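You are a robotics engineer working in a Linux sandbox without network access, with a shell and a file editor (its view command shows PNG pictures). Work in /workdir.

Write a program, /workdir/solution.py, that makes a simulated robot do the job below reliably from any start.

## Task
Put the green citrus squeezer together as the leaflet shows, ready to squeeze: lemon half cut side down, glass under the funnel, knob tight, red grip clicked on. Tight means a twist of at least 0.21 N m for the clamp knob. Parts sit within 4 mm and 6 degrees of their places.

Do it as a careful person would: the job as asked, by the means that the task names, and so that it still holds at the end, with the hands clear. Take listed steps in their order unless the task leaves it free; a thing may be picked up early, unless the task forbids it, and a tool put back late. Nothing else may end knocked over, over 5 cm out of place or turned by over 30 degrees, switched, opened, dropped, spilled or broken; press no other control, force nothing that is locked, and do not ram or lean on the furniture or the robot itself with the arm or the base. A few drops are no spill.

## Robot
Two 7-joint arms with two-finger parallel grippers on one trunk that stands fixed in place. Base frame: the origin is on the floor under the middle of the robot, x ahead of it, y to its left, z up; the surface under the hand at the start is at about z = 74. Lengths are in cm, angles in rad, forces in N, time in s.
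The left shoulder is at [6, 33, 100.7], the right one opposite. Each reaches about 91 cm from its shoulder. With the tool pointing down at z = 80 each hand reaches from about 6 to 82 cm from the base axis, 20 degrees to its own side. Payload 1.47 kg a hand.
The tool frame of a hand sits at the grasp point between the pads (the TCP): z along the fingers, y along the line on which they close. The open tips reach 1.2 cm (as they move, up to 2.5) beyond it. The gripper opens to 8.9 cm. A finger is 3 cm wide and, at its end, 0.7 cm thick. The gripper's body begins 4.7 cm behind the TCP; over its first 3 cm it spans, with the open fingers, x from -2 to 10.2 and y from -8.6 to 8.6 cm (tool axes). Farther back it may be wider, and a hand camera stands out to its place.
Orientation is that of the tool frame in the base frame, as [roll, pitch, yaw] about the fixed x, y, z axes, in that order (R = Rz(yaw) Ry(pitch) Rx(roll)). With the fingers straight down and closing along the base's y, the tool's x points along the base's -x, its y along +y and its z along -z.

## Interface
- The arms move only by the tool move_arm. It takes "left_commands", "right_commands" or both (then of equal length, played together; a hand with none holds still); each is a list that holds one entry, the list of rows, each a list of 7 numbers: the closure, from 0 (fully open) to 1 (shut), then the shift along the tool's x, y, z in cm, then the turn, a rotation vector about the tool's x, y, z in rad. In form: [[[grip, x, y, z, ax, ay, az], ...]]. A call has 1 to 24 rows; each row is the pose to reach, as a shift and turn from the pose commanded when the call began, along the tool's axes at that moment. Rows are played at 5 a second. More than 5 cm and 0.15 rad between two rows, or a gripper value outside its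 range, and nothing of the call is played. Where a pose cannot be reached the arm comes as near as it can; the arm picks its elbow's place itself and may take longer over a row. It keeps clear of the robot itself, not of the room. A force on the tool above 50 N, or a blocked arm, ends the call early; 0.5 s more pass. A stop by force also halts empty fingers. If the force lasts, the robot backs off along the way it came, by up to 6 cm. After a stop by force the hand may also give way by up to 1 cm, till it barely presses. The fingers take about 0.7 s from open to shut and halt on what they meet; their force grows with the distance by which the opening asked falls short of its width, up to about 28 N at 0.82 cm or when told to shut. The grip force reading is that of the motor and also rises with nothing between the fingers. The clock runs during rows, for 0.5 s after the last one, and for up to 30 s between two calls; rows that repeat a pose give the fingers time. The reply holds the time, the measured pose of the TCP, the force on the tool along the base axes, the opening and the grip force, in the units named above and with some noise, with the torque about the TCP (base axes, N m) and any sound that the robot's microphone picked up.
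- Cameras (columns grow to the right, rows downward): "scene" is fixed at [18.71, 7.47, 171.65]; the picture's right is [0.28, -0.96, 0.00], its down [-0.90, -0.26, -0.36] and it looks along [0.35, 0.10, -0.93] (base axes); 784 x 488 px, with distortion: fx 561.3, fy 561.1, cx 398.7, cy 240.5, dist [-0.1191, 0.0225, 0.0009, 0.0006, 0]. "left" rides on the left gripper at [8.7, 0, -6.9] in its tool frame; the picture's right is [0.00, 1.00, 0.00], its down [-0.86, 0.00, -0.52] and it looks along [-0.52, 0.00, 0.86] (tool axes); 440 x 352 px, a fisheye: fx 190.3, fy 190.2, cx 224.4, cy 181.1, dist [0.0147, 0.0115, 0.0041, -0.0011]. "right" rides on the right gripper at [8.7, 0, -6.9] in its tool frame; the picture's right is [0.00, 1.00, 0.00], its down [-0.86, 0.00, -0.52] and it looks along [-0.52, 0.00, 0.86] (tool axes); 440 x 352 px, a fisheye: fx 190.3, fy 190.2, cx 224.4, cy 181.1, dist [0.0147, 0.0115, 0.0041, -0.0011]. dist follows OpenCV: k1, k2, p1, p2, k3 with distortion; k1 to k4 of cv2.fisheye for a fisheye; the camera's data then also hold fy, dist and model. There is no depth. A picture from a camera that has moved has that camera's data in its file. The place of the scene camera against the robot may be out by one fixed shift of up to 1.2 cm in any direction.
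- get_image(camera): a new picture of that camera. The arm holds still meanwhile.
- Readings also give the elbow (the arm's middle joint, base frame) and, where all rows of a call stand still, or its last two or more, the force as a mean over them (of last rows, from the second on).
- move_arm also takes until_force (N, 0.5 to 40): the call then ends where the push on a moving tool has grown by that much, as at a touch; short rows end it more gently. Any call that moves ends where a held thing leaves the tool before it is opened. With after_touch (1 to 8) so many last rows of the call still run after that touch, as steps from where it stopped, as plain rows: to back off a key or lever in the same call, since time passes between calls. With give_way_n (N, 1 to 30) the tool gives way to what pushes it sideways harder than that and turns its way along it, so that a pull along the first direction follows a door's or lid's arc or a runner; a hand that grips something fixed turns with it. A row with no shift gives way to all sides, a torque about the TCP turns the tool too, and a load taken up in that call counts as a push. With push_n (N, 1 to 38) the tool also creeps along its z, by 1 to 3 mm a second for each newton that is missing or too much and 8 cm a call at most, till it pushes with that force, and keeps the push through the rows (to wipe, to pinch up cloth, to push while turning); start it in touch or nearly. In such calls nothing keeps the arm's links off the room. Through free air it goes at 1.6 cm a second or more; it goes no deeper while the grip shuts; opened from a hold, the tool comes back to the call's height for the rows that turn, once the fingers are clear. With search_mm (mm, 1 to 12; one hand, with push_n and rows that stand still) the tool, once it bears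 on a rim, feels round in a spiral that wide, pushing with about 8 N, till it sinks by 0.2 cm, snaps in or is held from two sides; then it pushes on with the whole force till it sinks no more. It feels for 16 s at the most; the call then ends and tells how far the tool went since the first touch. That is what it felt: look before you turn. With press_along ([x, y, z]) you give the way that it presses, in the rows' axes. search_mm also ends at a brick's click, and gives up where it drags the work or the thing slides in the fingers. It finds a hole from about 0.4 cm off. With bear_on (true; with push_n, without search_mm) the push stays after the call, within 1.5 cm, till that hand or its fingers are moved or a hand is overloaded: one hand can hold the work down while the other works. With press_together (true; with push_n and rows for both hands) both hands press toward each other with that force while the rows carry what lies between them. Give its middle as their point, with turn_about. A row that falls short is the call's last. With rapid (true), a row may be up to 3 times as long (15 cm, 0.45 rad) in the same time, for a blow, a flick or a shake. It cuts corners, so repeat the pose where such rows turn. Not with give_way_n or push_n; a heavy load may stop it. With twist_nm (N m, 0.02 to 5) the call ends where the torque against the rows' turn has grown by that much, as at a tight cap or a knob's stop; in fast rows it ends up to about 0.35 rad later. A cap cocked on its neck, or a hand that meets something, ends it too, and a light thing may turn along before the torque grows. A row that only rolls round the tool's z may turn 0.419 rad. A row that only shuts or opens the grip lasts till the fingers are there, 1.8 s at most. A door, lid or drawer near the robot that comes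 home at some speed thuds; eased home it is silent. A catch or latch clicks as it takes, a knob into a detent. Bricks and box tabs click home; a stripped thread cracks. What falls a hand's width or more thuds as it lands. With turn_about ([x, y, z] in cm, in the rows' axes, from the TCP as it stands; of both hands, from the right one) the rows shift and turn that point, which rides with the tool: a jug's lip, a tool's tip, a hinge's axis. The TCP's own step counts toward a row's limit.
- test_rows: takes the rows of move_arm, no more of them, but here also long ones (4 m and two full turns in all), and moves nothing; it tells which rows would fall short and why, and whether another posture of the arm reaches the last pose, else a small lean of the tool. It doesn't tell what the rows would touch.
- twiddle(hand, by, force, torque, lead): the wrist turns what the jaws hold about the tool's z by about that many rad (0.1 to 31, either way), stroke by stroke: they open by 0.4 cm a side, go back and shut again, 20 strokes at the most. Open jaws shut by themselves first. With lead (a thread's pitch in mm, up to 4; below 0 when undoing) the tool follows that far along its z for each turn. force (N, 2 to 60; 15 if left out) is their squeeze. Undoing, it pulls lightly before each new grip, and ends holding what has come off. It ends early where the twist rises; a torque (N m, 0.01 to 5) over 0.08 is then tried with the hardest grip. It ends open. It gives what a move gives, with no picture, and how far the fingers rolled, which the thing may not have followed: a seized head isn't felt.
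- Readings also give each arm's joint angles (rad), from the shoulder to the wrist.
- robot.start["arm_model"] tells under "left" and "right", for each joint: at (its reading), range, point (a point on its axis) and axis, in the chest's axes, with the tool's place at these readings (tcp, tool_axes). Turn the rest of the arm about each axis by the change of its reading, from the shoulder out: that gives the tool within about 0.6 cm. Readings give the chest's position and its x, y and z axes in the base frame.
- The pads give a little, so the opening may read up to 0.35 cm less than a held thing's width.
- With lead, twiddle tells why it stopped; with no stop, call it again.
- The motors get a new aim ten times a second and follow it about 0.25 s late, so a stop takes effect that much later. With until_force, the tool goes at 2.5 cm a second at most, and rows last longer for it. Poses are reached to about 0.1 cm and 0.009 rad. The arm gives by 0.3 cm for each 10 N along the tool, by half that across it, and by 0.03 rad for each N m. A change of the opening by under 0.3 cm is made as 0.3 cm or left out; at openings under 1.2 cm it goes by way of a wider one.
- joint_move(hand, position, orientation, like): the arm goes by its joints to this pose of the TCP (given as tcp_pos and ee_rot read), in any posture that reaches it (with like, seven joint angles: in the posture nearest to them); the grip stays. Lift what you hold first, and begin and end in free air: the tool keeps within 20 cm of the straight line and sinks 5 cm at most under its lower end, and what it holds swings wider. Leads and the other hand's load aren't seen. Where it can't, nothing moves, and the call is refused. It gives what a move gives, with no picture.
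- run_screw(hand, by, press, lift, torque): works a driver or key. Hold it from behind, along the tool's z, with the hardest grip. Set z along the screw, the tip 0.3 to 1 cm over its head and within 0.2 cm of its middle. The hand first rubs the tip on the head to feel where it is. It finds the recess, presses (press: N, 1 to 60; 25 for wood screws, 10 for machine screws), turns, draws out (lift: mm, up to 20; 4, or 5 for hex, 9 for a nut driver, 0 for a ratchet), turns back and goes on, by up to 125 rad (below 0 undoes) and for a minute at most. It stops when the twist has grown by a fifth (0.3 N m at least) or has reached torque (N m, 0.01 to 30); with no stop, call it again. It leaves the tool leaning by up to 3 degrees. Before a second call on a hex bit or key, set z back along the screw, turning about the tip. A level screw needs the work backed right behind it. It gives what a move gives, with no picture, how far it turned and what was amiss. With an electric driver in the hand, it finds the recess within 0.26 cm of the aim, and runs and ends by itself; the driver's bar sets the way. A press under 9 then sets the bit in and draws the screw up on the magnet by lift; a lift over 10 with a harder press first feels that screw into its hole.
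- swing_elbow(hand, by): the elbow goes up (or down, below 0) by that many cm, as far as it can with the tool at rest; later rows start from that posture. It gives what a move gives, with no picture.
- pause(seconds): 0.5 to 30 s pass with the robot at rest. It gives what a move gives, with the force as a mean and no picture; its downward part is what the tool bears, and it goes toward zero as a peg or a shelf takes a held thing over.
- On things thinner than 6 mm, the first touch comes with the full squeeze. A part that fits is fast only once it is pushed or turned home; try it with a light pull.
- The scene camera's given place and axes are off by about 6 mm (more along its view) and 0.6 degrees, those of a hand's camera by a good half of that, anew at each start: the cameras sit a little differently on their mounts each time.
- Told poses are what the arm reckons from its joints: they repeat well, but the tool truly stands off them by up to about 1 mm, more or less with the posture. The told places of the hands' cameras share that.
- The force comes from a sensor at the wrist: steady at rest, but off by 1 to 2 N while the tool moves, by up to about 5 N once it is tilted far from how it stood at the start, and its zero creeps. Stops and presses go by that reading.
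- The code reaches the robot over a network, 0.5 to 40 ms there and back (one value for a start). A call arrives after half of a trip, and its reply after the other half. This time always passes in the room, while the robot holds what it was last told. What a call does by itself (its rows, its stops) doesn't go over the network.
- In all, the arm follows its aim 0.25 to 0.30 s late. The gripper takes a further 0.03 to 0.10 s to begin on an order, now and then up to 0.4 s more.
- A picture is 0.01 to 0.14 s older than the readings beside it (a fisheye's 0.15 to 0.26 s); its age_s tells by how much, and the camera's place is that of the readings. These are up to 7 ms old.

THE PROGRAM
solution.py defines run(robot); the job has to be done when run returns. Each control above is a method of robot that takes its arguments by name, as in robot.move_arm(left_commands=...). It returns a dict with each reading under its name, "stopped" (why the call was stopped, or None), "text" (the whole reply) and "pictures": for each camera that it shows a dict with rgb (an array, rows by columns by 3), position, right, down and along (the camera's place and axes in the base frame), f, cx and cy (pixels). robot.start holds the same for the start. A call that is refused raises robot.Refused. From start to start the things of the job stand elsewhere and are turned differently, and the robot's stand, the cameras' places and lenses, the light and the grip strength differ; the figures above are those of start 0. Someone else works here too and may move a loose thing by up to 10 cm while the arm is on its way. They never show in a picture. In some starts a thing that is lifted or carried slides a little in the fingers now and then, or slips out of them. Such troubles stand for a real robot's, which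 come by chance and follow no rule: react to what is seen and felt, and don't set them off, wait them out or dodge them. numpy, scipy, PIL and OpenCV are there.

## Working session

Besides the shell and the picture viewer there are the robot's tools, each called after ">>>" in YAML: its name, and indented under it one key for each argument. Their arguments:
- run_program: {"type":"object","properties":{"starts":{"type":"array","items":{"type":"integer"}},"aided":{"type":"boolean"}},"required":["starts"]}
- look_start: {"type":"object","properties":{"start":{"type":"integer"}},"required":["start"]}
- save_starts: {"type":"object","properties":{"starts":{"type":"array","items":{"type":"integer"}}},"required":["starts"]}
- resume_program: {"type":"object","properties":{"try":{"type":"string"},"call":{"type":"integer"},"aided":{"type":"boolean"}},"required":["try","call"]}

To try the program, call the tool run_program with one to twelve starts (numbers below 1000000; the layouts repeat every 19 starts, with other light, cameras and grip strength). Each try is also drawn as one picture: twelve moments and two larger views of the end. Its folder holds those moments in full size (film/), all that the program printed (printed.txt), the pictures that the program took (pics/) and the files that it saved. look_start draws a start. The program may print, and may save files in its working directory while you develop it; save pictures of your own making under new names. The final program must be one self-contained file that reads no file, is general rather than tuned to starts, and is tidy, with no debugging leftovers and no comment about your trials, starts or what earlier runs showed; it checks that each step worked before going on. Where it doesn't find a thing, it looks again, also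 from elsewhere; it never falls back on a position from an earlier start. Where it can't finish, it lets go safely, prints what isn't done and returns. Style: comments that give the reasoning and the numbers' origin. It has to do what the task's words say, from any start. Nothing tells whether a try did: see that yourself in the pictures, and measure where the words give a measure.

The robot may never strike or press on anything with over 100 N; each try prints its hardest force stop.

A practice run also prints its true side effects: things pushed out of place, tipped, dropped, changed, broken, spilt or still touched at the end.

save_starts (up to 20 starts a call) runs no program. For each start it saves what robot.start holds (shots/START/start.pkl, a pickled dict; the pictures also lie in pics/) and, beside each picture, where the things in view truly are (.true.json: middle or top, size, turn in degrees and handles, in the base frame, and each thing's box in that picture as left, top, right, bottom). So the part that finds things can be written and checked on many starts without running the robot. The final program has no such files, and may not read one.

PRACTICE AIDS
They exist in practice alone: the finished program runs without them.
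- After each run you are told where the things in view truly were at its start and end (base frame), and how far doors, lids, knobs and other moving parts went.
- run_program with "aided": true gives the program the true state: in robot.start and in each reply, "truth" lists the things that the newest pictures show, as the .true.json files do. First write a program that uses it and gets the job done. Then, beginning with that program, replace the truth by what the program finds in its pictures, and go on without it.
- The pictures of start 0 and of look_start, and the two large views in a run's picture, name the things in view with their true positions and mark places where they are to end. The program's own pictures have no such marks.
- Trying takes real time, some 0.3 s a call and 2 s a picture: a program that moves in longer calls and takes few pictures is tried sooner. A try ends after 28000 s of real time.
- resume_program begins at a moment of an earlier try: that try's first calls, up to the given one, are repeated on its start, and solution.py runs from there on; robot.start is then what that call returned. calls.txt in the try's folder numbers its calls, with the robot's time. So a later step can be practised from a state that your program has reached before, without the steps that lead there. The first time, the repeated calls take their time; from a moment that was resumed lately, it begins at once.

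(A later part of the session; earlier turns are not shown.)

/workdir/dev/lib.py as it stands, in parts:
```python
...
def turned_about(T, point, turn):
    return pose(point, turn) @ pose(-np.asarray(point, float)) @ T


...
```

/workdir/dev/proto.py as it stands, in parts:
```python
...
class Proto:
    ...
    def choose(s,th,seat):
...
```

```bash
cd /workdir; cat src/40_vision* src/50_arm*
```

```text
# ---------------------------------------------------------------- seeing
# A thing is measured by laying its outline over pictures and moving it until
# the outline sits on the pictures' edges.

class Camera:
    def __init__(self, name):
        self.name = name
        self.fix = np.eye(4)  # where the camera truly sits, seen from its told pose


class Picture:
    def __init__(self, data, camera, tools, gaps, arms):
        self.camera, self.data, self.gaps, self.arms = camera, data, dict(gaps), arms
        axes = np.array([data["right"], data["down"], data["along"]]).T
        self.told = pose(data["position"], Rotation.from_matrix(axes).as_matrix())
        self.tools = dict(tools)
        if camera.name in HANDS:
            self.tools[camera.name] = self.told @ inv(CAMERA_MOUNT)
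        self.rgb = np.asarray(data["rgb"])
        self.fisheye = data.get("model") == "fisheye"

    @property
    def frame(self):
        return self.told @ self.camera.fix

    @cached_property
    def slopes(self):
        """The smoothed picture and its change per pixel along the columns and the rows."""
        smooth = cv2.GaussianBlur(self.rgb.astype(np.float32), (0, 0), 0.6)
        return smooth, cv2.Scharr(smooth, -1, 1, 0) / 32, cv2.Scharr(smooth, -1, 0, 1) / 32

    def pixels(self, c):
        """Pixels of points given in the camera's own axes."""
        d, k = self.data, self.data["dist"]
        if self.fisheye:
            r = np.hypot(c[..., 0], c[..., 1]) + 1e-9
            t = np.arctan2(r, c[..., 2])
            scale = t * np.polyval([k[3], k[2], k[1], k[0], 1], np.minimum(t * t, 2)) / r
            x, y = c[..., 0] * scale, c[..., 1] * scale
        else:
            depth = np.maximum(c[..., 2], 1e-3)
            u, v = c[..., 0] / depth, c[..., 1] / depth
            r2 = np.minimum(u * u + v * v, 1.5)
            scale = np.polyval([k[4], k[1], k[0], 1], r2)
            x = u * scale + 2 * k[2] * u * v + k[3] * (r2 + 2 * u * u)
            y = v * scale + k[2] * (r2 + 2 * v * v) + 2 * k[3] * u * v
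        return np.stack([d["f"] * x + d["cx"], d.get("fy", d["f"]) * y + d["cy"]], -1)

    def project(self, points):
        return self.pixels(apply(inv(self.frame), points))

    def inside(self, uv, border=3):
        rows, columns = self.rgb.shape[:2]
        ok = (np.abs(uv - (columns / 2, rows / 2)) < (columns / 2 - border, rows / 2 - border)).all(-1)
        if self.fisheye:  # the lens lights a circle only
            ok &= np.linalg.norm(uv - (self.data["cx"], self.data["cy"]), axis=-1) < 1.12 * self.data["f"] - border
        return ok

    def placed(self, thing):
        return thing.pose if thing.carrier is None else self.tools[thing.carrier] @ thing.pose

    def hidden(self, points, things=(), fingers=True):
        """Which points (base frame) lie behind other things or behind the robot."""
        eye = self.frame[:3, 3]
        covers = [(t.shape, self.placed(t)) for t in things]
        if fingers:
            covers += [(hand_shape(round(self.gaps[h], 1)), self.tools[h]) for h in HANDS]
        out = np.zeros(len(points), bool)
        for shape, at in covers:
            back = inv(at)
            out |= shape.hides(apply(back, points), apply(back, eye), -0.06)
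        balls = [self.arms[h] for h in HANDS if h != self.camera.name]
        for middle, radius in ((b[:3], b[3]) for b in np.vstack(balls) if b[3] > 2):
            rays = eye - points
            t = np.clip(((middle - points) * rays).sum(1) / (rays * rays).sum(1), 0, 1)
            out |= np.linalg.norm(points + t[:, None] * rays - middle, axis=1) < radius
        return out

    def sample(self, image, uv):
        uv = uv.astype(np.float32)
        return cv2.remap(image, uv[..., 0], uv[..., 1], cv2.INTER_LINEAR, borderMode=cv2.BORDER_REPLICATE)

    def edges_across(self, uv, normals, reach):
        """Edges met along each normal: offsets in half pixels, their quality (0 to 1) and their exact offsets."""
        steps = np.arange(-np.ceil(reach) - 2, np.ceil(reach) + 2.1, 0.5)
        tangents = np.c_[-normals[:, 1], normals[:, 0]]
        line = uv[:, None] + steps[:, None] * normals[:, None]
        smooth, dx, dy = (sum(self.sample(image, line + k * tangents[:, None]) for k in (-1.3, 0, 1.3)) / 3
                          for image in self.slopes)
        nx, ny = normals.T[:, :, None, None]
        across, along = np.linalg.norm(dx * nx + dy * ny, axis=2), np.linalg.norm(dy * nx - dx * ny, axis=2)
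        before, after = np.roll(across, 1, 1), np.roll(across, -1, 1)
        peak = (across > before) & (across >= after)
        peak[:, [0, -1]] = False
        # An edge counts by its contrast over the grain, by running the right way,
        # and less beside a stronger one, where sharpening draws a false edge.
        quality = across ** 2 / (across ** 2 + (1.5 + 0.015 * smooth.mean(2)) ** 2)
        quality *= (across ** 2 / (across ** 2 + along ** 2 + 1e-6)) ** 2
        quality *= np.sqrt(across / (ndimage.maximum_filter1d(across, 11, axis=1) + 1e-6))
        exact = steps + 0.25 * np.clip((before - after) / (before - 2 * across + after - 1e-6), -2, 2)
        return steps, quality * peak, exact


class Sighting:
    """The visible outline of one thing in one picture, and how it moves with the thing and the camera."""

    def __init__(self, thing, picture, others):
        self.thing, self.picture = thing, picture
        at = picture.placed(thing)
        points, tangents, weights = thing.shape.outline(apply(inv(at), picture.frame[:3, 3]))
        world = apply(at, points)
        uv = picture.project(world)
        run = (picture.project(world + 0.01 * tangents @ at[:3, :3].T) - uv) / 0.01
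        keep = picture.inside(uv) & ~picture.hidden(world, [t for t in others if t is not thing], thing.kind != "hand")
        self.points, self.uv = points[keep], uv[keep]
        self.normals = unit(np.c_[-run[keep, 1], run[keep, 0]])
        # Points that crowd within two pixels of each other share their evidence.
        self.weights = weights[keep] * np.minimum(1, np.linalg.norm(run[keep], axis=1) * thing.shape.step / 2)

    def linearised(self, pivot):
        """Pixels now, and their change along the normals with a small move of the thing (about pivot) and the camera."""
        picture, thing = self.picture, self.thing
        view = inv(picture.frame) @ picture.placed(thing) @ inv(thing.pose) @ pivot
        local = apply(inv(pivot) @ thing.pose, self.points)
        c = apply(view, local)
        uv = picture.pixels(c)
        rate = np.stack([((picture.pixels(c + 1e-3 * e) - uv) * self.normals).sum(1) / 1e-3 for e in np.eye(3)], 1)
        turned = rate @ view[:3, :3]
        return uv, np.c_[turned, np.cross(local, turned)], -np.c_[rate, np.cross(c, rate)]


class Unknown:
    """A thing whose pose is in doubt by sigma (three shifts, three turns) along the axes of pivot."""

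    def __init__(self, thing, sigma, pivot=None):
        self.thing, self.start = thing, thing.pose.copy()
        self.sigma = np.maximum(np.array(sigma, float), 1e-5)
        self.pivot = pose(thing.middle) if pivot is None else pivot
        self.x = np.zeros(6)

    def move(self, by):
        self.x = self.x + by
        self.thing.pose = self.pivot @ pose(self.x[:3], self.x[3:]) @ inv(self.pivot) @ self.start

    @property
    def moved_pivot(self):
        return self.pivot @ pose(self.x[:3])


def sightings(thing, pictures, others):
    found = [Sighting(thing, picture, others) for picture in pictures]
    return [s for s in found if len(s.points) >= 6]


def support(thing, pictures, others, tolerance=0.8):
    """The share of the visible outline that lies on edges, and how much outline is visible."""
    hit = total = 0.0
    for s in sightings(thing, pictures, others):
        _, quality, exact = s.picture.edges_across(s.uv, s.normals, 2)
        hit += s.weights @ (quality * np.exp(-0.5 * (exact / tolerance) ** 2)).max(1)
        total += s.weights.sum()
    return hit / (total + 1e-6), total


def hunt(unknown, pictures, others, scale=1.0):
    """Try many poses within the doubt and take the one whose outline meets most edges."""
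    sigma, tables = unknown.sigma * scale, []
    for s in sightings(unknown.thing, pictures, others):
        every = slice(None, None, 1 + len(s.points) // 160)
        rate = s.linearised(unknown.moved_pivot)[1][every]
        reach = min(24.0, 2 + 2.2 * np.linalg.norm(rate * sigma, axis=1).max())
        steps, quality, _ = s.picture.edges_across(s.uv[every], s.normals[every], reach)
        tables.append((rate, steps, quality * (s.weights[every] * every.step)[:, None], reach))
    if not tables:
        return
    draws = np.random.default_rng(0).normal(size=(700, 6))
    draws[0] = 0
    seeds = np.zeros((1, 6))
    for spread in (1.1, 0.4, 0.15):
        trials = (seeds[:, None] + draws[:700 // len(seeds)] * sigma * spread).reshape(-1, 6)
        score = np.zeros(len(trials))
        for rate, steps, quality, reach in tables:
            blur = 2 * max(0.7, reach * spread / 12)  # in half pixels
            kernel = np.exp(-0.5 * (np.arange(-int(3 * blur), int(3 * blur) + 1) / blur) ** 2)
            near = ndimage.grey_dilation(np.log(quality + 1e-6), structure=np.log(kernel)[None], mode="nearest")
            index = np.clip(np.rint((trials @ rate.T - steps[0]) * 2).astype(int), 0, len(steps) - 1)
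            score += np.exp(near)[np.arange(len(rate)), index].sum(1)
        score *= 1 - 0.004 * (((trials + unknown.x) / unknown.sigma) ** 2).sum(1)
        seeds = trials[np.argsort(-score)[:7]]
    unknown.move(seeds[0])


def polish(unknowns, pictures, others, cameras=(), widths=(1.6, 1.1, 0.8, 0.7)):
    """Least squares on the nearest edges, for several things at once and, if asked, the cameras' mounts."""
    # The mounts are off by about 4 mm (more along the view) and 0.35 degrees; the scene camera's twice that.
    doubts = [u.sigma for u in unknowns]
    doubts += [np.array([0.3, 0.3, 0.5, 0.007, 0.007, 0.007]) * (2.5 if c.name == "scene" else 1) for c in cameras]
    prior = np.diag(np.concatenate(doubts) ** -2.0)
    normal = prior
    for k, width in enumerate(widths):
        if k % 2 == 0:
            seen = [(i, s) for i, u in enumerate(unknowns) for s in sightings(u.thing, pictures, others)]
        state = [u.x for u in unknowns] + [np.r_[c.fix[:3, 3], rotvec(c.fix[:3, :3])] for c in cameras]
        normal, pull = prior.copy(), -prior @ np.concatenate(state)
        for i, s in seen:
            uv, by_thing, by_camera = s.linearised(unknowns[i].moved_pivot)
            _, quality, exact = s.picture.edges_across(uv, s.normals, 2 * width)
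            liking = quality * np.exp(-0.5 * (exact / width) ** 2)
            best = liking.argmax(1)
            offset, weight = exact[np.arange(len(uv)), best], s.weights * liking.max(1)
            columns, rate = np.arange(6 * i, 6 * i + 6), by_thing
            if s.picture.camera in cameras:
                j = 6 * (len(unknowns) + cameras.index(s.picture.camera))
                columns, rate = np.r_[columns, j:j + 6], np.c_[by_thing, by_camera]
            normal[np.ix_(columns, columns)] += rate.T @ (rate * weight[:, None])
            pull[columns] += rate.T @ (weight * offset)
        step = np.linalg.solve(normal, pull).reshape(-1, 6)
        for u, by in zip(unknowns, step):
            u.move(by)
        for camera, by in zip(cameras, step[len(unknowns):]):
            camera.fix = camera.fix @ pose(by[:3], by[3:])
    return np.linalg.inv(normal)


def measure(unknown, pictures, others):
    """Find a thing within its doubt; returns the support for the pose that it then has."""
    hunt(unknown, pictures, others)
    hunt(unknown, pictures, others, 0.3)
    polish([unknown], pictures, others)
    return support(unknown.thing, pictures, others)[0]


def on_table(thing, shift, turn):
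    """The doubt of a thing that rests on the table: the told heights are good to about 1 mm."""
    spins = thing.kind in ("dish", "glass", "funnel", "strainer", "lemon", "sleeve") and abs(thing.pose[2, 2]) > 0.9
    return Unknown(thing, (shift, shift, 0.04, 0, 0, 0 if spins else turn))


# ---------------------------------------------------------------- the arms

TURN_COST = 20.0  # cm of shift that count as much as 1 rad of turn
ROW_SHIFT, ROW_TURN = 3.0, 0.13  # a row in free air; the limits are 5 cm and 0.15 rad


class Arm:
    """Kinematics from the told arm model. Its least-change tracking matches the robot's own choice of elbow."""

    def __init__(self, start, hand):
        model, chest, axes = start["arm_model"][hand], np.array(start["chest position"]), np.array(start["chest axes"])
        self.home = np.array(model["at"])
        self.low, self.high = np.array(model["range"]).T
        self.points, self.axes = np.array(model["point"]) @ axes + chest, unit(np.array(model["axis"]) @ axes)
        self.tool = pose(np.array(model["tcp"]) @ axes + chest,
                         Rotation.from_matrix((np.array(model["tool_axes"]) @ axes).T).as_matrix())
        self.cross = np.array([np.cross(np.eye(3), a) for a in self.axes])
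        self.cross2 = self.cross @ self.cross
        self.shoulder = self.points[0]

    def forward(self, Q):
        """Joint points, joint axes and tool poses for rows of joint angles."""
        d = (Q - self.home)[..., None, None]
        turns = np.eye(3) + np.sin(d) * self.cross + (1 - np.cos(d)) * self.cross2
        R, t = np.tile(np.eye(3), (len(Q), 1, 1)), np.zeros((len(Q), 3))
        points, axes, T = np.empty((len(Q), 7, 3)), np.empty((len(Q), 7, 3)), np.zeros((len(Q), 4, 4))
        for j in range(7):
            points[:, j], axes[:, j] = R @ self.points[j] + t, R @ self.axes[j]
            R = R @ turns[:, j]
            t = points[:, j] - R @ self.points[j]
        T[:, :3, :3], T[:, :3, 3], T[:, 3, 3] = R @ self.tool[:3, :3], R @ self.tool[:3, 3] + t, 1
        return points, axes, T

    def track(self, Q, goals, rounds, free_roll=False):
        """Joint angles for the goal poses, reached from Q by the least change; and the error that is left."""
        low, high = self.low.copy(), self.high.copy()
        if free_roll:
            low[6], high[6] = -20, 20
        for k in range(rounds + 1):
            points, axes, T = self.forward(Q)
            turn = rotvec(goals[:, :3, :3] @ T[:, :3, :3].transpose(0, 2, 1))
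            error = np.c_[goals[:, :3, 3] - T[:, :3, 3], TURN_COST * turn]
            if k == rounds:
                return Q, np.linalg.norm(error, axis=1)
            J = np.concatenate([np.cross(axes, T[:, None, :3, 3] - points), TURN_COST * axes], 2)
            willing = J * np.clip(np.minimum(Q - low, high - Q) / 0.3, 0.02, 1)[..., None]
            step = (willing @ np.linalg.solve(J.transpose(0, 2, 1) @ willing + np.eye(6), error[..., None]))[..., 0]
            step *= np.minimum(1, 0.3 / (np.abs(step).max(1, keepdims=True) + 1e-9))
            Q = np.clip(Q + step, low + 0.02, high - 0.02)

    def solve(self, goals, rest):
        """The postures in which the arm arrives at the goals from its rest posture, wrist roll within its range."""
        Q, start = np.tile(rest, (len(goals), 1)), self.forward(rest[None])[2][0]
        lean = np.array([swing(start[:3, 2], g[:3, 2]) for g in goals])
        for f in np.linspace(0, 1, 9)[1:]:
            between = np.tile(np.eye(4), (len(goals), 1, 1))
            between[:, :3, :3] = Rotation.from_rotvec(f * lean).as_matrix() @ start[:3, :3]
            between[:, :3, 3] = start[:3, 3] + f * (goals[:, :3, 3] - start[:3, 3])
            Q, _ = self.track(Q, between, 2, True)
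        _, axes, T = self.forward(Q)
        Q[:, 6] += (rotvec(goals[:, :3, :3] @ T[:, :3, :3].transpose(0, 2, 1)) * axes[:, 6]).sum(1)
        Q, error = self.track(Q, goals, 6, True)
        Q[:, 6] = wrap(Q[:, 6])
        return Q, error

    def room(self, Q):
        """How far the joints are from their ends; the elbow's end is the stretched arm, at 0.41 rad."""
        return np.minimum(np.minimum(Q - self.low, self.high - Q).min(-1), Q[..., 3] - 0.41)

    def balls(self, Q, gap, load=None):
        """Middles and radii of balls that hold hand, load and forearm; and how many of them belong to the hand."""
        points, _, T = self.forward(Q)
        local = hand_balls(round(gap, 1))
        if load is not None:
            local = np.vstack([local, np.c_[apply(load.pose, load.shape.beads), np.full(len(load.shape.beads), 0.2)]])
        f = np.linspace(0, 1, 7)[:, None]
        middles = [T[:, None, :3, 3] + local[:, :3] @ T[:, :3, :3].transpose(0, 2, 1),
                   points[:, None, 4] * (1 - f) + points[:, None, 3] * f]
        return np.concatenate(middles, 1), np.r_[local[:, 3], 7.0, 6.5, 6.0, 6.0, 6.5, 7.0, 7.5], len(local)

    def whole(self, q, gap):
        """Rows of x, y, z and radius for the entire arm, down to its foot."""
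        middles, radii, _ = self.balls(q[None], gap)
        elbow = self.forward(q[None])[0][0, 3]
        trunk = np.vstack([np.linspace(elbow, self.shoulder, 6)[1:], self.shoulder - EZ * np.array([[8], [16], [24]])])
        return np.vstack([np.c_[middles[0], radii], np.c_[trunk, np.full(len(trunk), 8.0)]])


class Room:
    """What an arm must keep clear of: skin points, the table, the wall behind it, and the robot itself."""

    def __init__(self, points, wall, other_arm, shoulder):
        self.tree, self.wall, self.shoulder = cKDTree(points), wall, shoulder
        self.other = other_arm[other_arm[:, 3] > 2]

    def clearance(self, middles, radii, hand_count):
        gaps = np.empty(middles.shape[:2])
        for group in (radii < 1, (radii >= 1) & (radii < 3), radii >= 3):
            far = radii[group].max() + 3
            distance = self.tree.query(middles[:, group], distance_upper_bound=far)[0]
            gaps[:, group] = np.minimum(distance, far)
        gaps = np.minimum(gaps, self.wall - middles[..., 0]) - radii
        # The table's height is well known, so fingertips and load may come close to it.
        above = middles[..., 2] - TABLE - radii
        gaps = np.minimum(gaps, np.where(radii < 1, np.maximum(above, 12 * above), above))
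        large = radii > 2
        robot = np.linalg.norm(middles[:, large, None] - self.other[:, :3], axis=3) - self.other[:, 3]
        # The robot keeps some 3 cm from itself; the arm's own foot and shoulder are 9 cm thick.
        own = middles[:, :hand_count + 1] - self.shoulder
        own[..., 2] = np.maximum(own[..., 2] - 4, 0)
        own = np.linalg.norm(own, axis=2) - radii[:hand_count + 1] - 9
        return np.min([gaps.min(1), (robot.min(2) - radii[large]).min(1) - 3, own.min(1) - 1], 0).clip(max=3)


def straight(a, b, shift=ROW_SHIFT, turn=ROW_TURN):
    """Poses from a (left out) to b along a straight line."""
    d, w = b[:3, 3] - a[:3, 3], rotvec(b[:3, :3] @ a[:3, :3].T)
    n = int(max(1, np.ceil(np.linalg.norm(d) / shift - 1e-6), np.ceil(np.linalg.norm(w) / turn - 1e-6)))
    return [pose(a[:3, 3] + f * d, pose(turn=f * w)[:3, :3] @ a[:3, :3]) for f in np.arange(1, n + 1) / n]


def turnings(a, b):
    """Ways to turn from a to b, as (angle, function of 0..1): about the upright or the tool's axis, either way round."""
    Ra, Rb, ways = a[:3, :3], b[:3, :3], []
    lean = swing(Ra[:, 2], Rb[:, 2])
    roll = yaw_of((pose(turn=lean)[:3, :3] @ Ra).T @ Rb)
    tip = swing(EZ, Ra @ Rb.T @ EZ) * -1
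    spin = yaw_of(Rb @ (pose(turn=tip)[:3, :3] @ Ra).T)
    for extra in (0, 2 * np.pi):
        r, s = roll - np.copysign(extra, roll), spin - np.copysign(extra, spin)
        ways.append((np.linalg.norm(tip) + abs(s), lambda f, s=s: (yawed(f * s) @ pose(turn=f * tip))[:3, :3] @ Ra))
        if min(-Ra[2, 2], -Rb[2, 2]) < 0.99:
            ways.append((np.linalg.norm(lean) + abs(r) + 0.5,
                         lambda f, r=r: pose(turn=f * lean)[:3, :3] @ Ra @ yawed(f * r)[:3, :3]))
    return ways


def route(a, b, vias, turning):
    """Poses from a to b through the points vias; the tool turns between the first and the last of them."""
    angle, turned = turning
    line = np.array(vias, float)
    run = np.r_[0, np.cumsum(np.linalg.norm(np.diff(line, axis=0), axis=1) + 1e-6)]
    n = int(max(1, np.ceil(run[-1] / ROW_SHIFT), np.ceil(angle / ROW_TURN)))
    middle = [pose([np.interp(f * run[-1], run, line[:, k]) for k in range(3)], turned(f)) for f in np.arange(n + 1) / n]
    first = straight(a, middle[0]) if np.linalg.norm(line[0] - a[:3, 3]) > 0.01 else []
    last = straight(middle[-1], b) if np.linalg.norm(line[-1] - b[:3, 3]) > 0.01 else []
    return first + middle[1:] + last


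def via_choices(a, b):
    """Batches of waypoints: the direct line, then over things, then round them nearer the robot, then anywhere."""
    p, q = a[:3, 3], b[:3, 3]

    def at(point, z):
        return np.r_[point[:2], max(point[2], TABLE + z)]

    yield [[p, q], [p + 3 * EZ, q + 3 * EZ], [p - 6 * a[:3, 2], q - 6 * b[:3, 2]]]
    heights = (12, 19, 27, 33, 40)
    yield [v for z in heights for v in ([at(p, z), at(q, z)], [at(p, z), q], [p, at(q, z)])]
    yield [[at(p, min(z, 14)), (x, (p[1] + q[1]) / 2, TABLE + z), at(q, min(z, 14))]
           for x in (32, 42, 52) for z in (14, 26, 36)]
    rng = np.random.default_rng(1)
    for spread in (6, 10, 14, 18):
        yield [[p + rng.uniform(0, 6) * unit(EZ * rng.random() - a[:3, 2]),
                at(p + rng.normal(size=3) * spread - EX * spread / 2, 10),
                at(q + rng.normal(size=3) * spread - EX * spread / 2, 10),
                q + rng.uniform(0, 6) * unit(EZ * rng.random() - b[:3, 2])] for _ in range(14)]


def follow(arm, Q, paths, room, gap, load, free_roll=False):
    """Track several paths at once. Returns, per path and pose, joints, tracking error and clearance."""
    n = max(map(len, paths))
    goals = np.array([list(p) + [p[-1]] * (n - len(p)) for p in paths])
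    joints, errors = np.empty((len(paths), n, 7)), np.empty((len(paths), n))
    for k in range(n):
        Q, errors[:, k] = arm.track(Q, goals[:, k], 3, free_roll)
        joints[:, k] = Q
    clear = np.full(errors.shape, -9.0)
    for i in np.flatnonzero(errors.max(1) < 0.2):
        m = len(paths[i])
        clear[i, :m] = room.clearance(*arm.balls(joints[i, :m], gap, load))
        clear[i, m:] = clear[i, m - 1]
    return joints, errors, clear


def plan_route(arm, q, a, b, room, gap, load, tail=()):
    """The shortest of many ways from a to b that the arm can follow, and from whose end it can go on along tail."""
    ways = turnings(a, b)
    here = room.clearance(*arm.balls(q[None], gap, load))[0]
    for batch in via_choices(a, b):
        paths = [route(a, b, vias, way) for vias in batch for way in ways]
        joints, errors, clear = follow(arm, np.tile(q, (len(paths), 1)), paths, room, gap, load)
        for i in np.argsort([len(p) for p in paths], kind="stable"):
            places = np.array([T[:3, 3] for T in paths[i]])
            n, there = len(places), clear[i, len(places) - 1]
            # 1.2 cm to spare, except where the way has to begin or end closer than that.
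            needed = np.min([np.full(n, 1.2), here - 0.1 + 0.1 * np.linalg.norm(places - a[:3, 3], axis=1),
                             max(there, 0.15) - 0.1 + 0.1 * np.linalg.norm(places - b[:3, 3], axis=1)], 0)
            jump = np.abs(np.diff(np.vstack([q, joints[i, :n]]), axis=0)).max()
            slack = min(0.06, arm.room(q) - 0.01)
            if (clear[i, :n] < needed).any() or jump > 0.45 or arm.room(joints[i, :n]).min() < slack:
                continue
            if len(tail):
                after, error, free = follow(arm, joints[i, n - 1:n], [tail], room, gap, None)
                if error.max() > 0.1 or free.min() < -0.1 or arm.room(after).min() < 0.04:
                    continue
            return paths[i]
    return None
```

```bash
cd /workdir; cat src/55_grasps* src/60_body* dev/proto.py dev/aid.py dev/mk.sh tr.py dev/t6.py dev/vt.py
```

```text
# ---------------------------------------------------------------- grasps

class Grasp:
    """A tool pose in a part's frame, the part's width there, the jaws' spare opening, and how little it is liked."""

    def __init__(self, at, width, spare, cost):
        self.at, self.width, self.cost = at, width, cost
        self.opening = min(FULL_GAP, width + spare)


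def pinches(width, low, tilts, spare=1.8, azimuths=(0,), centre=(0, 0), cost=0.0, best=0):
    """Grasps across an upright part, leaning by each of tilts (degrees), with the lowest finger corner at height low."""
    found = []
    for azimuth, degrees in product(azimuths, tilts):
        tilt = np.radians(degrees)
        R = pointing(azimuth, tilt)
        # A leaning finger is set forward, so that its low corner comes near the part's axis.
        tip = np.r_[centre, low + FINGER_HALF_WIDTH * abs(np.sin(tilt))] + heading(azimuth) * 0.8 * np.sin(tilt)
        found.append(Grasp(pose(tip - R[:, 2] * tip_reach(width), R), width, spare, cost + abs(degrees - best) / 30))
    return found


def lying_pinches(kind, width, along, low, tilts, spare):
    """Grasps across a part that lies on the table, at a distance along its own axis."""
    centre = apply(LYING[kind], (0, 0, along))[:2]
    found = pinches(width, low, tilts, spare, (0, np.pi), centre)
    for grasp in found:
        grasp.at = inv(LYING[kind]) @ grasp.at
    return found


SLIGHT = (-24, -12, 0, 8, 16, 24, 32, 40)
BOTH = (0, np.pi)
# Parts that go down the column are held so far from the side that the palm passes it:
# at 38 degrees with the camera on the low side, at 58 with the camera on the high side.
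GRASPS = dict(
    dish=pinches(5.94, 0.35, SLIGHT, 2.2),
    glass=pinches(5.2, 3.7, SLIGHT, 2.2),
    sleeve=pinches(2.86, 1.9, (38, 42, 48), best=38) + pinches(2.86, 1.9, (-58, -64), best=-58, cost=0.5),
    bracket=pinches(2.7, 0.15, (37, 40), azimuths=BOTH, best=37) + pinches(2.7, 0.15, (-58,), azimuths=BOTH, best=-58, cost=0.5),
    funnel=pinches(7.02, 3.6, SLIGHT[:-1], 1.8),
    strainer=pinches(6.2, 0.75, SLIGHT[:-1], 2.0),
    lemon=pinches(4.85, 0.5, SLIGHT, 2.2),
    head=pinches(2.7, 3.0, (-36, -24, -12, 0, 12, 24, 36), 1.4, BOTH),
    knob=pinches(2.96, 0.45, (0, 12, 24, 36), 2.0),
    rod=lying_pinches("rod", 1.0, 7.6, 0.12, (-24, -12, 0, 12, 24), 2.2),
    grip=lying_pinches("grip", 2.4, 3.4, 0.3, (-36, -24, -12, 0, 12, 24, 36), 2.0))

# The turns about its own axis that leave a part as it was, where it lies and on its seat.
ROUND = np.arange(24) * np.pi / 12
PICK_SPINS = dict(bracket=[0], head=[0], rod=[0], grip=[0], knob=np.arange(8) * np.pi / 4)
SEAT_SPINS = dict(bracket=[0], head=[0])


def lead_in(kind, seat):
    """How far back along its axis a part is when it begins to mate."""
    if kind in ("sleeve", "bracket", "head"):
        return STUD_TOP - seat[2, 3]
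    return dict(dish=0.3, glass=1.3, funnel=3.4, strainer=0.8, lemon=1.5, knob=STUD_TOP - SHOULDER,
                rod=ROD_DEPTH, grip=GRIP_DEPTH)[kind]


def backed(T, by):
    return T @ pose((0, 0, -by))


def ease(arm, rest, stops, room, gap):
    """Cost of having the tool at each row's poses in turn: 0 with room to spare, inf where it can't be done."""
    stops = np.array(stops)
    cost = np.full(len(stops), np.inf)
    alive = np.flatnonzero(np.linalg.norm(apply_each(stops[:, 0], (0, 0, -15)) - arm.shoulder, axis=1) < 84)
    if not len(alive):
        return cost
    Q, error = arm.solve(stops[alive, 0], rest)
    total = np.zeros(len(alive))
    for k in range(stops.shape[1]):
        if k:
            Q, error = arm.track(Q, stops[alive, k], 5)
        slack = arm.room(Q)
        keep = (error < 0.08) & (slack > 0.08)
        alive, Q, total, slack = alive[keep], Q[keep], total[keep], slack[keep]
        if not len(alive):
            return cost
        clear = room.clearance(*arm.balls(Q, gap))
        here = 3 * (1 - np.minimum(slack / 0.6, 1)) ** 2 + 3 * (1 - np.minimum(clear / 1.2, 1)) ** 2
        total = np.maximum(total, here + 0.04 * ((Q - rest)[:, :6] ** 2).sum(1))
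        alive, Q, total = alive[clear > 0.05], Q[clear > 0.05], total[clear > 0.05]
        if not len(alive):
            return cost
    cost[alive] = total
    return cost


def apply_each(poses, point):
    return poses[:, :3, :3] @ np.array(point, float) + poses[:, :3, 3]


def pick_stops(tool):
    return [tool, backed(tool, 4), shifted(tool, 4 * EZ)]


def seat_stops(kind, stand, seat, hold):
    """Tool poses for a part held by hold (the tool in its frame): seated, let go of, half-way in and over its seat."""
    back = lead_in(kind, seat) + 1.5
    return [stand @ seat @ hold, backed(stand @ seat @ hold, 3)] + \
        [stand @ seat @ pose((0, 0, f * back)) @ hold for f in (0.5, 1)]


# ---------------------------------------------------------------- the robot

class Body:
    """The robot's controls in terms of poses in the base frame, and its newest readings."""

    def __init__(self, robot):
        self.robot, self.reply = robot, robot.start
        self.arms = {hand: Arm(robot.start, hand) for hand in HANDS}
        self.cameras = {name: Camera(name) for name in HANDS + ("scene",)}
        self.closure = dict.fromkeys(HANDS, 0.0)

    def do(self, control, **arguments):
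        self.reply = getattr(self.robot, control)(**arguments)
        return self.reply

    def reading(self, hand, name):
        return np.array(self.reply[f"{hand}_{name}"], float)

    def tool(self, hand):
        return pose(self.reading(hand, "tcp_pos"), Rotation.from_euler("xyz", self.reading(hand, "ee_rot")).as_matrix())

    def gap(self, hand):
        return max(0.0, float(self.reading(hand, "finger_gap")))

    def joints(self, hand):
        return self.reading(hand, "joint angles")

    def whole_arm(self, hand):
        return self.arms[hand].whole(self.joints(hand), self.gap(hand))

    def play(self, hand, poses, opening=None, **options):
        """Take the tool through the poses; returns why it was stopped, or None."""
        if opening is not None:
            self.closure[hand] = float(np.clip(1 - opening / FULL_GAP, 0, 1))
        poses = list(poses)
        while poses:
            here = self.tool(hand)
            poses = straight(here, poses[0], 4.5, 0.14) + poses[1:]
            steps = np.array([np.r_[T[:3, 3], rotvec(T[:3, :3])] for T in (inv(here) @ T for T in poses[:24])])
            # Far from a call's first pose the rotation vectors spread: begin anew before they pass the limit.
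            wide = np.flatnonzero(np.linalg.norm(np.diff(steps[:, 3:], axis=0), axis=1) > 0.148)
            count = wide[0] + 1 if len(wide) else len(steps)
            rows = [[self.closure[hand], *map(float, step)] for step in steps[:count]]
            if self.do("move_arm", **{f"{hand}_commands": [rows]}, **options)["stopped"]:
                return self.reply["stopped"]
            poses = poses[count:]
        return None

    def line(self, hand, goal, step=ROW_SHIFT, rest=0, **options):
        """Go straight to the goal in rows of that step, and stand there for some rows more."""
        return self.play(hand, straight(self.tool(hand), goal, step) + [goal] * rest, **options)

    def jaws(self, hand, opening):
        return self.play(hand, [self.tool(hand)], opening)

    def snap(self, name):
        data = self.robot.get_image(camera=name)["pictures"][name]
        return Picture(data, self.cameras[name], {h: self.tool(h) for h in HANDS}, {h: self.gap(h) for h in HANDS},
                       {h: self.whole_arm(h) for h in HANDS})
from aid import *
import os
PARK={h:pose((36,50*s,108),pointing(-1.0*s,0)) for h,s in zip(HANDS,(1,-1))}
def other(h): return HANDS[h=='left']
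class Counter:
    def __init__(s,r,n=0): s.r=r; s.n=n; s.start=r.start; s.Refused=r.Refused; s.truth=None
    def __getattr__(s,k):
        f=getattr(s.r,k)
        def g(**a):
            s.n+=1; x=f(**a)
            if 'truth' in x and k=='get_image': s.truth=x['truth']
            return x
        return g
class Proto:
    def __init__(s,robot):
        s.b=Body(robot); s.log=[]
        fix,th=pickle.load(open('/workdir/dev/cal0.pkl','rb'))
        for h in HANDS: s.b.cameras[h].fix=fix[h]
        _,s.pts,s.wall=world(robot.start['truth'])
        s.things=[Thing(k,T) for k,T in th]; s.stand=s.things[0]; s.done=[]; s.step=0
        s.rest={h:s.b.arms[h].solve(PARK[h][None],np.array([0,-.26,0,2.04,0,1.35,0]))[0][0] for h in HANDS}
    def save(s):
        r=s.b.robot; s.b.robot=None; log=s.log; s.log=[]; s.n=r.n
        pickle.dump(s,open(f'state_{s.step}.pkl','wb')); s.b.robot=r; s.log=log
        pickle.dump(log,open('log.pkl','wb')); print('== step',s.step,'call',r.n,'clock',s.b.reply['clock'])
    def snap(s,name,tag=''):
        p=s.b.snap(name)
        s.log.append(dict(tag=tag,cam=name,pic=p.data,read={k:v for k,v in s.b.reply.items() if k not in('pictures','arm_model')},truth=s.b.robot.truth,things=[(t.kind,t.pose.copy(),t.carrier) for t in s.things]))
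        return p
    def true(s,kind,near):
        c=[t for t in s.b.robot.truth if NAMES.get(t['name'])==kind]
        if c:
            t=min(c,key=lambda t:np.linalg.norm(np.array(t['centre'])-near)); return t['centre'],t['yaw'],t['tilt'],t['foot_top_z']
    def room(s,h,without=None):
        P=np.vstack([s.pts]+[apply(t.pose,t.shape.skin) for t in s.things if t is not without and t.carrier is None])
        return Room(P,s.wall,s.b.whole_arm(other(h)),s.b.arms[h].shoulder)
    def load(s,h): return next((t for t in s.things if t.carrier==h),None)
    def travel(s,h,goal,tail=(),without=None,opening=None,rest=2):
        b=s.b; t0=time.time()
        path=plan_route(b.arms[h],b.joints(h),b.tool(h),goal,s.room(h,without),b.gap(h) if opening is None else opening,s.load(h),tail)
        if path is None: raise RuntimeError('no route')
        r=b.play(h,path+[goal]*rest,opening)
        if r: raise RuntimeError(r)
        return r
    def park(s,h):
        if np.linalg.norm(s.b.tool(h)[:3,3]-PARK[h][:3,3])>1: s.travel(h,PARK[h],rest=0)
    def choose(s,th,seat):
        best=[]; kind=th.kind
        for h in HANDS:
            arm=s.b.arms[h]; room=s.room(h,th); room.other=s.b.arms[other(h)].whole(s.rest[other(h)],8)
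            G=GRASPS[kind]; sp=PICK_SPINS.get(kind,ROUND); ss=SEAT_SPINS.get(kind,ROUND)
            a=ease(arm,s.rest[h],[pick_stops(th.pose@yawed(k)@g.at) for g in G for k in sp],room,G[0].opening).reshape(len(G),-1)
            b=ease(arm,s.rest[h],[seat_stops(kind,s.stand.pose,seat@yawed(k),g.at) for g in G for k in ss],room,G[0].width+1).reshape(len(G),-1)
            tot=a.min(1)+b.min(1)+[g.cost for g in G]; i=tot.argmin()
            best.append((tot[i],h,i,sp[a[i].argmin()],ss[b[i].argmin()]))
        c,h,i,k0,k1=min(best); print(kind,'choice',round(c,2),h,i,round(k0,2),round(k1,2))
        return h,GRASPS[kind][i],k0,k1
    def extra(s):
        r=s.b.reply; print('   >>',r['clock'],{k:v for k,v in r.items() if not k.startswith(('left_','right_','chest')) and k not in('text','pictures','truth','clock','arm_model')})
    def info(s,h,tag):
        b=s.b; print('  ',tag,'tcp',b.tool(h)[:3,3],'F',b.reading(h,'contact_force'),'M',b.reading(h,'moment'),'gap',b.gap(h),b.reading(h,'gripper_force'),(b.reply['stopped'] or '')[:60],[k for k in b.reply if 'sound' in k or 'reach' in k],b.reply.get('sound',''))
    def pick(s,th,h,g,spin):
        b=s.b; s.park(other(h)); th.pose=th.pose@yawed(spin)
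        goal=th.pose@g.at; hov=backed(goal,5)
        s.travel(h,hov,straight(hov,goal),opening=g.opening,without=None)
        p=s.snap(h,'hover '+th.kind); u=on_table(th,.3,.04); sc=measure(u,[p],s.things)
        print('   hover',round(sc,2),u.x,s.true(th.kind,th.middle))
        goal=th.pose@g.at
        b.line(h,backed(goal,2),1.5); r=b.line(h,goal,.7,until_force=5)
        if r: print('descent',r)
        b.line(h,goal)
        b.jaws(h,0); s.info(h,'closed')
        th.pose=inv(b.tool(h))@th.pose; th.carrier=h
        off=(th.pose@g.at)[1,3]; th.pose=shifted(th.pose,-off*EY); print('   centred',round(off,2),p6(th.pose@g.at))
        b.line(h,b.tool(h)); s.inhand(th,h,s.snap(h,'closed '+th.kind))
        b.line(h,shifted(b.tool(h),4*EZ),1.5,rest=3); s.info(h,'lifted')
        s.inhand(th,h)
    def inhand(s,th,h,p=None):
        p=p or s.snap(h,'held '+th.kind)
        keep=th.pose.copy(); u=Unknown(th,(.15,.04,.15,.015,.04,.015),pose((0,0,1))); sc=measure(u,[p],s.things); th.pose=keep
        print('   inhand',round(sc,2),u.x,s.true(th.kind,apply(p.placed(th),th.shape.ball[0])))
    def restand(s,pics):
        old=s.stand.pose.copy(); u=Unknown(s.stand,(.2,.2,.03,0,0,.02),pose(old[:3,3])); sc=measure(u,pics,s.things)
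        s.stand.pose=old
        print('   stand',round(sc,2),u.x,s.true('stand',s.stand.middle))
    def over(s,th,h,seat):
        back=lead_in(th.kind,seat)
        at=lambda d: s.stand.pose@seat@pose((0,0,d))@inv(th.pose)
        s.travel(h,at(back+1.5),straight(at(back+1.5),at(0.3)))
        p=s.snap(h,'over '+th.kind); s.inhand(th,h,p); s.restand([p])
        return at,back
    def place(s,th,h,seat,g,extra=.6):
        b=s.b; at,back=s.over(th,h,seat)
        b.line(h,at(back+.6),1,rest=1); b.line(h,at(back+.6),rest=1); s.info(h,'above')
        for k in range(4):
            r=b.line(h,at(-extra),.4,until_force=4); s.info(h,'down')
            rel=inv(s.stand.pose@seat)@b.tool(h)@th.pose; print('   seat reached',p6(rel))
            if rel[2,3]<.3: break
            if k>=0:
                ax=(inv(b.tool(h))@s.stand.pose@seat)[:3,2]
                b.play(h,[b.tool(h)],push_n=6,search_mm=4,press_along=[float(-v) for v in ax]); s.extra(); s.info(h,'searched')
                rel=inv(s.stand.pose@seat)@b.tool(h)@th.pose; print('   after search',p6(rel))
                th.pose=inv(b.tool(h))@s.stand.pose@seat@pose((0,0,rel[2,3]),rel[:3,:3])
        else: raise RuntimeError('not seated')
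        s.release(th,h,g)
    def release(s,th,h,g):
        b=s.b
        b.jaws(h,min(FULL_GAP,g.width+1.2)); s.info(h,'opened')
        th.pose=b.tool(h)@th.pose; th.carrier=None; s.done.append(th)
        b.line(h,backed(b.tool(h),5),1.2,rest=2)
        p=s.snap(h,'after '+th.kind); u=Unknown(th,(.15,.15,.3,.02,.02,.03)); sc=measure(u,[p],s.things)
        print('   after',round(sc,2),p6(inv(s.stand.pose)@th.pose),s.true(th.kind,th.middle)); th.pose=s.stand.pose@STEPS[s.step][1]
    def simple(s,seat=None,**k):
        kind,se=STEPS[s.step]; seat=se if seat is None else seat
        th=next(t for t in s.things if t.kind==kind and t not in s.done)
        h,g,k0,k1=s.choose(th,seat); s.pick(th,h,g,k0); s.place(th,h,seat@yawed(k1),g,**k)
        s.step+=1; s.save()
def resume(robot,fn):
    s=pickle.load(open(fn,'rb')); s.b.robot=Counter(robot,s.n); 
    if 'left_tcp_pos' in robot.start: s.b.reply=robot.start
    for t in s.things: t.shape=SHAPES[t.kind]
    return s
def view(s,h,target,dist,looks,tag,off=0):
    b=s.b; goals=[]
    for az,tilt in looks:
        R=pointing(az,tilt); al=R@CAMERA_MOUNT[:3,2]
        goals.append(pose(np.array(target)-al*dist-R@CAMERA_MOUNT[:3,3],R))
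    for g in goals:
        try: s.travel(h,g); return s.snap(h,tag)
        except RuntimeError as e: print(tag,e)
import sys; sys.path[:0]=['/workdir/dev','/workdir']
from lib import *
NAMES={'squeezer stand':'stand','drip dish':'dish','juice glass':'glass','spacer sleeve':'sleeve','funnel bracket':'bracket','juice funnel':'funnel','round strainer':'strainer','small lemon half':'lemon','squeezer head':'head','lever rod':'rod','clamp knob':'knob','lever grip':'grip'}
BACK=dict(stand=(4.7,0),bracket=(4.38,0),head=(3.9,0.55))
def conv(t):
    k=NAMES[t['name']]; x,y,z=t['centre']; a=np.radians(t['yaw']-90)
    if k in BACK:
        b,dy=BACK[k]; o=np.array([x,y,0])-b*heading(a)-dy*heading(a+np.pi/2)
        return Thing(k,resting(k,o[0],o[1],a))
    if k=='rod':
        a=np.radians(t['yaw']+180); o=np.array([x,y,0])-1.9*heading(a)
        return Thing(k,resting(k,o[0],o[1],a))
    return Thing(k,resting(k,x,y,a))
def board(xc,yc):
    return np.array([(xc-9.7+.4*z,yc+y,TABLE+z) for z in np.arange(0,27,1.2) for y in np.arange(-21,21.1,1.2)])
def world(T):
    things=[conv(t) for t in T if t['name'] in NAMES]; pts=[np.zeros((0,3))]; wall=94
    for t in T:
        if t['name'] in NAMES: continue
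        if 'citrus' in t['name']: pts.append(board(*t['centre'][:2])); wall=t['centre'][0]+9.7
        elif 'leaflet' not in t['name']:
            r=max(t['size'][:2] if t['tilt']<45 else t['size'])/2
            s=Shape(1,.8).lathe([(r,0),(r,t['foot_top_z'][1]-74)]); pts.append(s.skin+[*t['centre'][:2],74])
    return things,np.vstack(pts),wall
import pickle,time
from vt import rect,sheet,lab,proj
def load_log(fn,s):
    st=pickle.load(open(f'/workdir/shots/{s}/start.pkl','rb'))
    class R: start=st
    b=Body(R); out=[]
    for e in pickle.load(open(fn,'rb')):
        b.reply=e['read']
        p=Picture(e['pic'],b.cameras[e['cam']],{h:b.tool(h) for h in HANDS},{h:b.gap(h) for h in HANDS},{h:b.whole_arm(h) for h in HANDS})
        p.tag=e['tag']; p.truth=e['truth']; out.append(p)
    return b,out
def fixed_data(p):
    d=dict(p.data); F=p.frame; d.update(position=F[:3,3],right=F[:3,0],down=F[:3,1],along=F[:3,2]); return d
def show(p,things,target=None,half=6,n=400,others=None,text=None,dots=True):
    if target is None: target=apply(p.placed(things[0]),things[0].shape.ball[0])
    im,v=rect(fixed_data(p),target,half,n,True)
    for k,t in enumerate(things if dots else []):
        s=Sighting(t,p,others if others is not None else things)
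        if len(s.points):
            for u in proj(v,apply(p.placed(t),s.points)):
                if abs(u).max()<3000: cv2.circle(im,tuple(np.rint(u*16).astype(int)),12,[(0,0,255),(255,0,255),(255,128,0),(0,200,255)][k%4],-1,cv2.LINE_AA,4)
    return lab(im,text) if text is not None else im
def p6(T): return np.r_[T[:3,3].round(2),np.degrees(rotvec(T[:3,:3])).round(1)]
np.set_printoptions(suppress=True,linewidth=170,precision=3)
def load_run(fn,s=0,cal='cal0.pkl'):
    b,P=load_log(fn,s)
    if cal:
        fix,_=pickle.load(open('/workdir/dev/'+cal,'rb'))
        for h in HANDS: b.cameras[h].fix=fix[h]
    for p,e in zip(P,pickle.load(open(fn,'rb'))): p.things=[Thing(*t) for t in e['things']]; p.read=e['read']
    return b,P
#!/bin/bash
cd /workdir; cat src/*.py > dev/lib.py
import json,pickle,numpy as np
def truth(s):
    T=[]
    for c in ('scene','left','right'):
        for t in json.load(open(f'/workdir/shots/{s}/pics/000_{c}.true.json'))['things']:
            if not any(u['name']==t['name'] and u['centre']==t['centre'] for u in T): T.append(t)
    return T
if __name__=='__main__':
    by={}
    for s in range(19):
        d=pickle.load(open(f'shots/{s}/start.pkl','rb'))
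        print(s,d['left_tcp_pos'],d['right_tcp_pos'],d['pictures']['scene']['position'],d['pictures']['scene']['f'],d['pictures']['left']['f'],d['chest position'],len(truth(s)))
        for t in truth(s): by.setdefault(t['name'],[]).append((s,t))
    for n,l in by.items():
        print(n,len(l), set(tuple(t['size']) for s,t in l), set(t['tilt'] for s,t in l),set(tuple(t['foot_top_z']) for s,t in l), set(k for s,t in l for k in t))
        print('   ',' '.join(f"{s}:({t['centre'][0]:.0f},{t['centre'][1]:.0f},{t['yaw']:.0f})" for s,t in l))
from aid import *
import sys
b,P=load_run(f'/workdir/runs/{sys.argv[1]}/log.pkl',cal=None)
sel=eval(sys.argv[2]) if len(sys.argv)>2 else range(len(P))
sheet([lab(cv2.resize(np.ascontiguousarray(P[i].rgb[...,::-1]),(528,422),interpolation=cv2.INTER_CUBIC),f'{i} {P[i].tag}') for i in sel],3,'/workdir/v/b.png')
import numpy as np,cv2,pickle
def proj(p,X):
    Rm=np.array([p['right'],p['down'],p['along']]); c=(np.asarray(X,float)-p['position'])@Rm.T
    k=p['dist']
    if p['model']=='fisheye':
        r=np.hypot(c[...,0],c[...,1])+1e-12; t=np.arctan2(r,c[...,2]); t2=t*t
        s=t*(1+t2*(k[0]+t2*(k[1]+t2*(k[2]+t2*k[3]))))/r
        return np.stack([p['f']*s*c[...,0]+p['cx'],p['fy']*s*c[...,1]+p['cy']],-1)
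    x=c[...,0]/c[...,2]; y=c[...,1]/c[...,2]; r2=x*x+y*y; d=1+r2*(k[0]+r2*(k[1]+r2*k[4]))
    return np.stack([p['f']*(x*d+2*k[2]*x*y+k[3]*(r2+2*x*x))+p['cx'],p['fy']*(y*d+k[2]*(r2+2*y*y)+2*k[3]*x*y)+p['cy']],-1)
def vcam(p,T,half,n):
    a=np.asarray(T,float)-p['position']; d=np.linalg.norm(a); a=a/d
    r=np.cross(a,[0,0,1.]) if abs(a[2])<.99 else -np.array(p['right'])
    r=r-a*(r@a); r/=np.linalg.norm(r); dn=np.cross(a,r)
    return dict(position=p['position'],right=r,down=dn,along=a,f=n/2*d/half,fy=n/2*d/half,cx=n/2-.5,cy=n/2-.5,dist=[0]*5,model='radial')
def rect(p,T,half,n=440,ret=False):
    v=vcam(p,T,half,n); g=(np.arange(n)-v['cx'])/v['f']
    X=v['position']+v['along']+g[None,:,None]*v['right']+g[:,None,None]*v['down']
    uv=proj(p,X).astype(np.float32)
    im=cv2.remap(np.ascontiguousarray(p['rgb'][...,::-1]),uv[...,0],uv[...,1],cv2.INTER_CUBIC)
    return (im,v) if ret else im
def sheet(ims,w,fn):
    ims=list(ims)
    while len(ims)%w: ims.append(np.zeros_like(ims[0]))
    cv2.imwrite(fn,np.vstack([np.hstack(ims[i:i+w]) for i in range(0,len(ims),w)]))
def lab(im,t):
    cv2.putText(im,str(t),(4,16),0,.5,(0,0,0),3); cv2.putText(im,str(t),(4,16),0,.5,(0,255,255),1); return im
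```

```bash
cd /workdir; python - <<'E'
s=open('solution.py').read()
s=s.replace("h,g,k0,k1=s.choose(th,seat); s.pick","th.pose=turned_about(th.pose,th.middle,EZ*np.pi)\n        h,g,k0,k1=s.choose(th,seat); s.pick")
open('solution.py','w').write(s)
E
grep -n "th.pose=turned" solution.py
```

```text
12:        th.pose=turned_about(th.pose,th.middle,EZ*np.pi)
```

>>> resume_program:
  try: "013_start0"
  call: 233
  aided: true

```text
start 0: the program ran to its end; ended at 595 s after 33 calls; force stops 0; side effects: none; picture: runs/017_start0/film.png
truly, at the start (base frame, cm): squeezer stand middle [57.6, 10.0, 85.8], turned -87.0 degrees; drip dish middle [40.8, 22.4, 74.7], turned 119.0 degrees; juice glass middle [38.8, 44.5, 76.8], turned 64.0 degrees; spacer sleeve middle [66.4, 32.8, 76.4], turned 38.0 degrees; spacer sleeve middle [49.8, 21.1, 76.4], turned -106.0 degrees; funnel bracket middle [52.4, 47.2, 74.9], turned 87.0 degrees; juice funnel middle [57.9, 34.1, 76.2], turned -44.0 degrees; round strainer middle [36.4, -17.1, 74.8], turned 117.0 degrees; small lemon half middle [45.3, -11.2, 75.7], turned 104.0 degrees; squeezer head middle [53.2, -2.5, 78.1], turned -95.0 degrees; lever rod middle [60.6, -15.5, 74.7], turned 69.0 degrees; clamp knob middle [40.6, 2.9, 75.0], turned 63.0 degrees; lever grip middle [66.3, -5.0, 75.2], turned 137.0 degrees
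truly, at the end (base frame, cm): squeezer stand middle [57.7, 9.9, 85.8], turned -87.0 degrees; drip dish middle [56.1, 9.7, 76.1], turned -179.0 degrees; juice glass middle [56.2, 9.8, 78.5], turned 77.0 degrees; spacer sleeve middle [62.4, 10.2, 81.2], turned -118.0 degrees; spacer sleeve middle [62.4, 10.2, 87.8], turned 35.0 degrees; funnel bracket middle [58.0, 9.9, 84.5], turned -87.0 degrees; juice funnel middle [56.1, 9.8, 84.3], turned -147.0 degrees; round strainer middle [56.1, 9.8, 86.7], turned -87.0 degrees; small lemon half middle [56.4, 9.7, 87.8], turned 93.0 degrees; squeezer head middle [58.5, 9.4, 94.3], turned -87.0 degrees; lever rod middle [60.1, 6.9, 101.0], turned 112.0 degrees; clamp knob middle [62.3, 10.2, 97.3], turned 156.0 degrees; lever grip middle [62.4, 7.0, 106.9], turned -93.0 degrees; crank knob middle [41.2, 60.5, 75.6], turned -90.0 degrees; crown nut middle [50.2, 60.5, 74.8], turned -90.0 degrees; mill paddle middle [40.2, 71.0, 78.7], turned -90.0 degrees
   inhand 0.76 [-0.077  0.031  0.025 -0.003  0.021 -0.   ] ([63.7, 7.0, 110.5], -97.0, 21, [107.3, 113.8])
   stand 0.0 [0. 0. 0. 0. 0. 0.] ([57.7, 9.9, 85.8], -87.0, 0, [74.0, 97.7])
   above tcp [ 63.44   5.49 110.32] F [-1.2 -0.2 -0.4] M [-0.02 -0.15 -0.22] gap 2.35 28.2  [] 
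== step 115 call 252 clock 533.3
   down tcp [ 62.31   5.38 107.48] F [-0.4 -0.6  0.3] M [ 0.02 -0.14 -0.19] gap 2.35 27.4 stopped in row 19 (right hand): the force on the tool change [] 
   seat reached [ 0.    0.01  0.29  0.   -0.1  -0.4 ]
([62.3, 7.0, 106.9], -97.0, 22, [103.7, 110.2]) ([60.0, 6.9, 101.0], 98.0, 21, [95.2, 106.9]) ([57.7, 9.9, 85.8], -87.0, 0, [74.0, 97.7])
   >> 555.0 {'stopped': None, "right joints allow a turn about the tool's z of": [1.571, -4.363], 'the right tool went since the first touch': [0.07, -0.27, -0.07]}
   pushed tcp [ 62.36   5.13 107.39] F [0.7 1.3 7. ] M [ 0.28 -0.11 -0.25] gap 2.4 27.5  [] 
   seat reached [-0.18 -0.1   0.24 -0.1  -1.    0.1 ]
([62.4, 6.7, 106.9], -97.0, 21, [103.7, 110.1]) ([60.0, 6.8, 101.0], 104.0, 21, [95.1, 106.9]) ([57.7, 9.9, 85.8], -87.0, 0, [74.0, 97.7])
   >> 571.8 {'stopped': None, "right joints allow a turn about the tool's z of": [1.571, -4.363], 'the right tool went since the first touch': [-0.01, -0.17, 0.01]}
   pushed tcp [ 62.35   4.96 107.39] F [-0.5  4.1  6.9] M [ 0.4  -0.09 -0.27] gap 2.35 27.7  [] 
   seat reached [-0.36 -0.12  0.23  0.1  -0.9  -0.7 ]
([62.4, 6.6, 106.9], -98.0, 22, [103.7, 110.1]) ([60.0, 6.7, 101.0], 108.0, 21, [95.1, 106.9]) ([57.7, 9.9, 85.9], -87.0, 0, [74.0, 97.7])
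   >> 588.6 {'stopped': None, "right joints allow a turn about the tool's z of": [1.571, -4.363], 'the right tool went since the first touch': [0.1, 0.05, -0.03]}
   pushed tcp [ 62.42   5.03 107.38] F [-2.1  3.6  8.8] M [ 0.3   0.03 -0.17] gap 2.35 27.5  [] 
   seat reached [-0.29 -0.18  0.25  0.2  -0.7  -1.  ]
([62.5, 6.6, 106.9], -99.0, 22, [103.7, 110.0]) ([60.1, 6.8, 101.0], 112.0, 22, [95.1, 106.9]) ([57.7, 9.9, 85.9], -87.0, 0, [74.0, 97.7])
   pull tcp [ 62.56   5.03 107.39] F [-4.   3.1  2.7] M [ 0.23  0.01 -0.15] gap 2.35 28.0  [] 
   seat reached [-0.29 -0.28  0.3   0.1  -0.3   0.1 ]
([62.5, 6.6, 106.9], -98.0, 22, [103.7, 110.1]) ([60.2, 6.8, 101.0], 113.0, 22, [95.1, 106.9]) ([57.7, 9.9, 85.8], -87.0, 0, [74.0, 97.7])
   seat reached [-6.74 -0.52  0.06  0.4  -0.4  -1.6 ]
([62.4, 7.0, 106.9], -93.0, 22, [103.7, 110.1]) ([60.1, 6.9, 101.0], 112.0, 22, [95.1, 106.9]) ([57.7, 9.9, 85.8], -87.0, 0, [74.0, 97.7])
```

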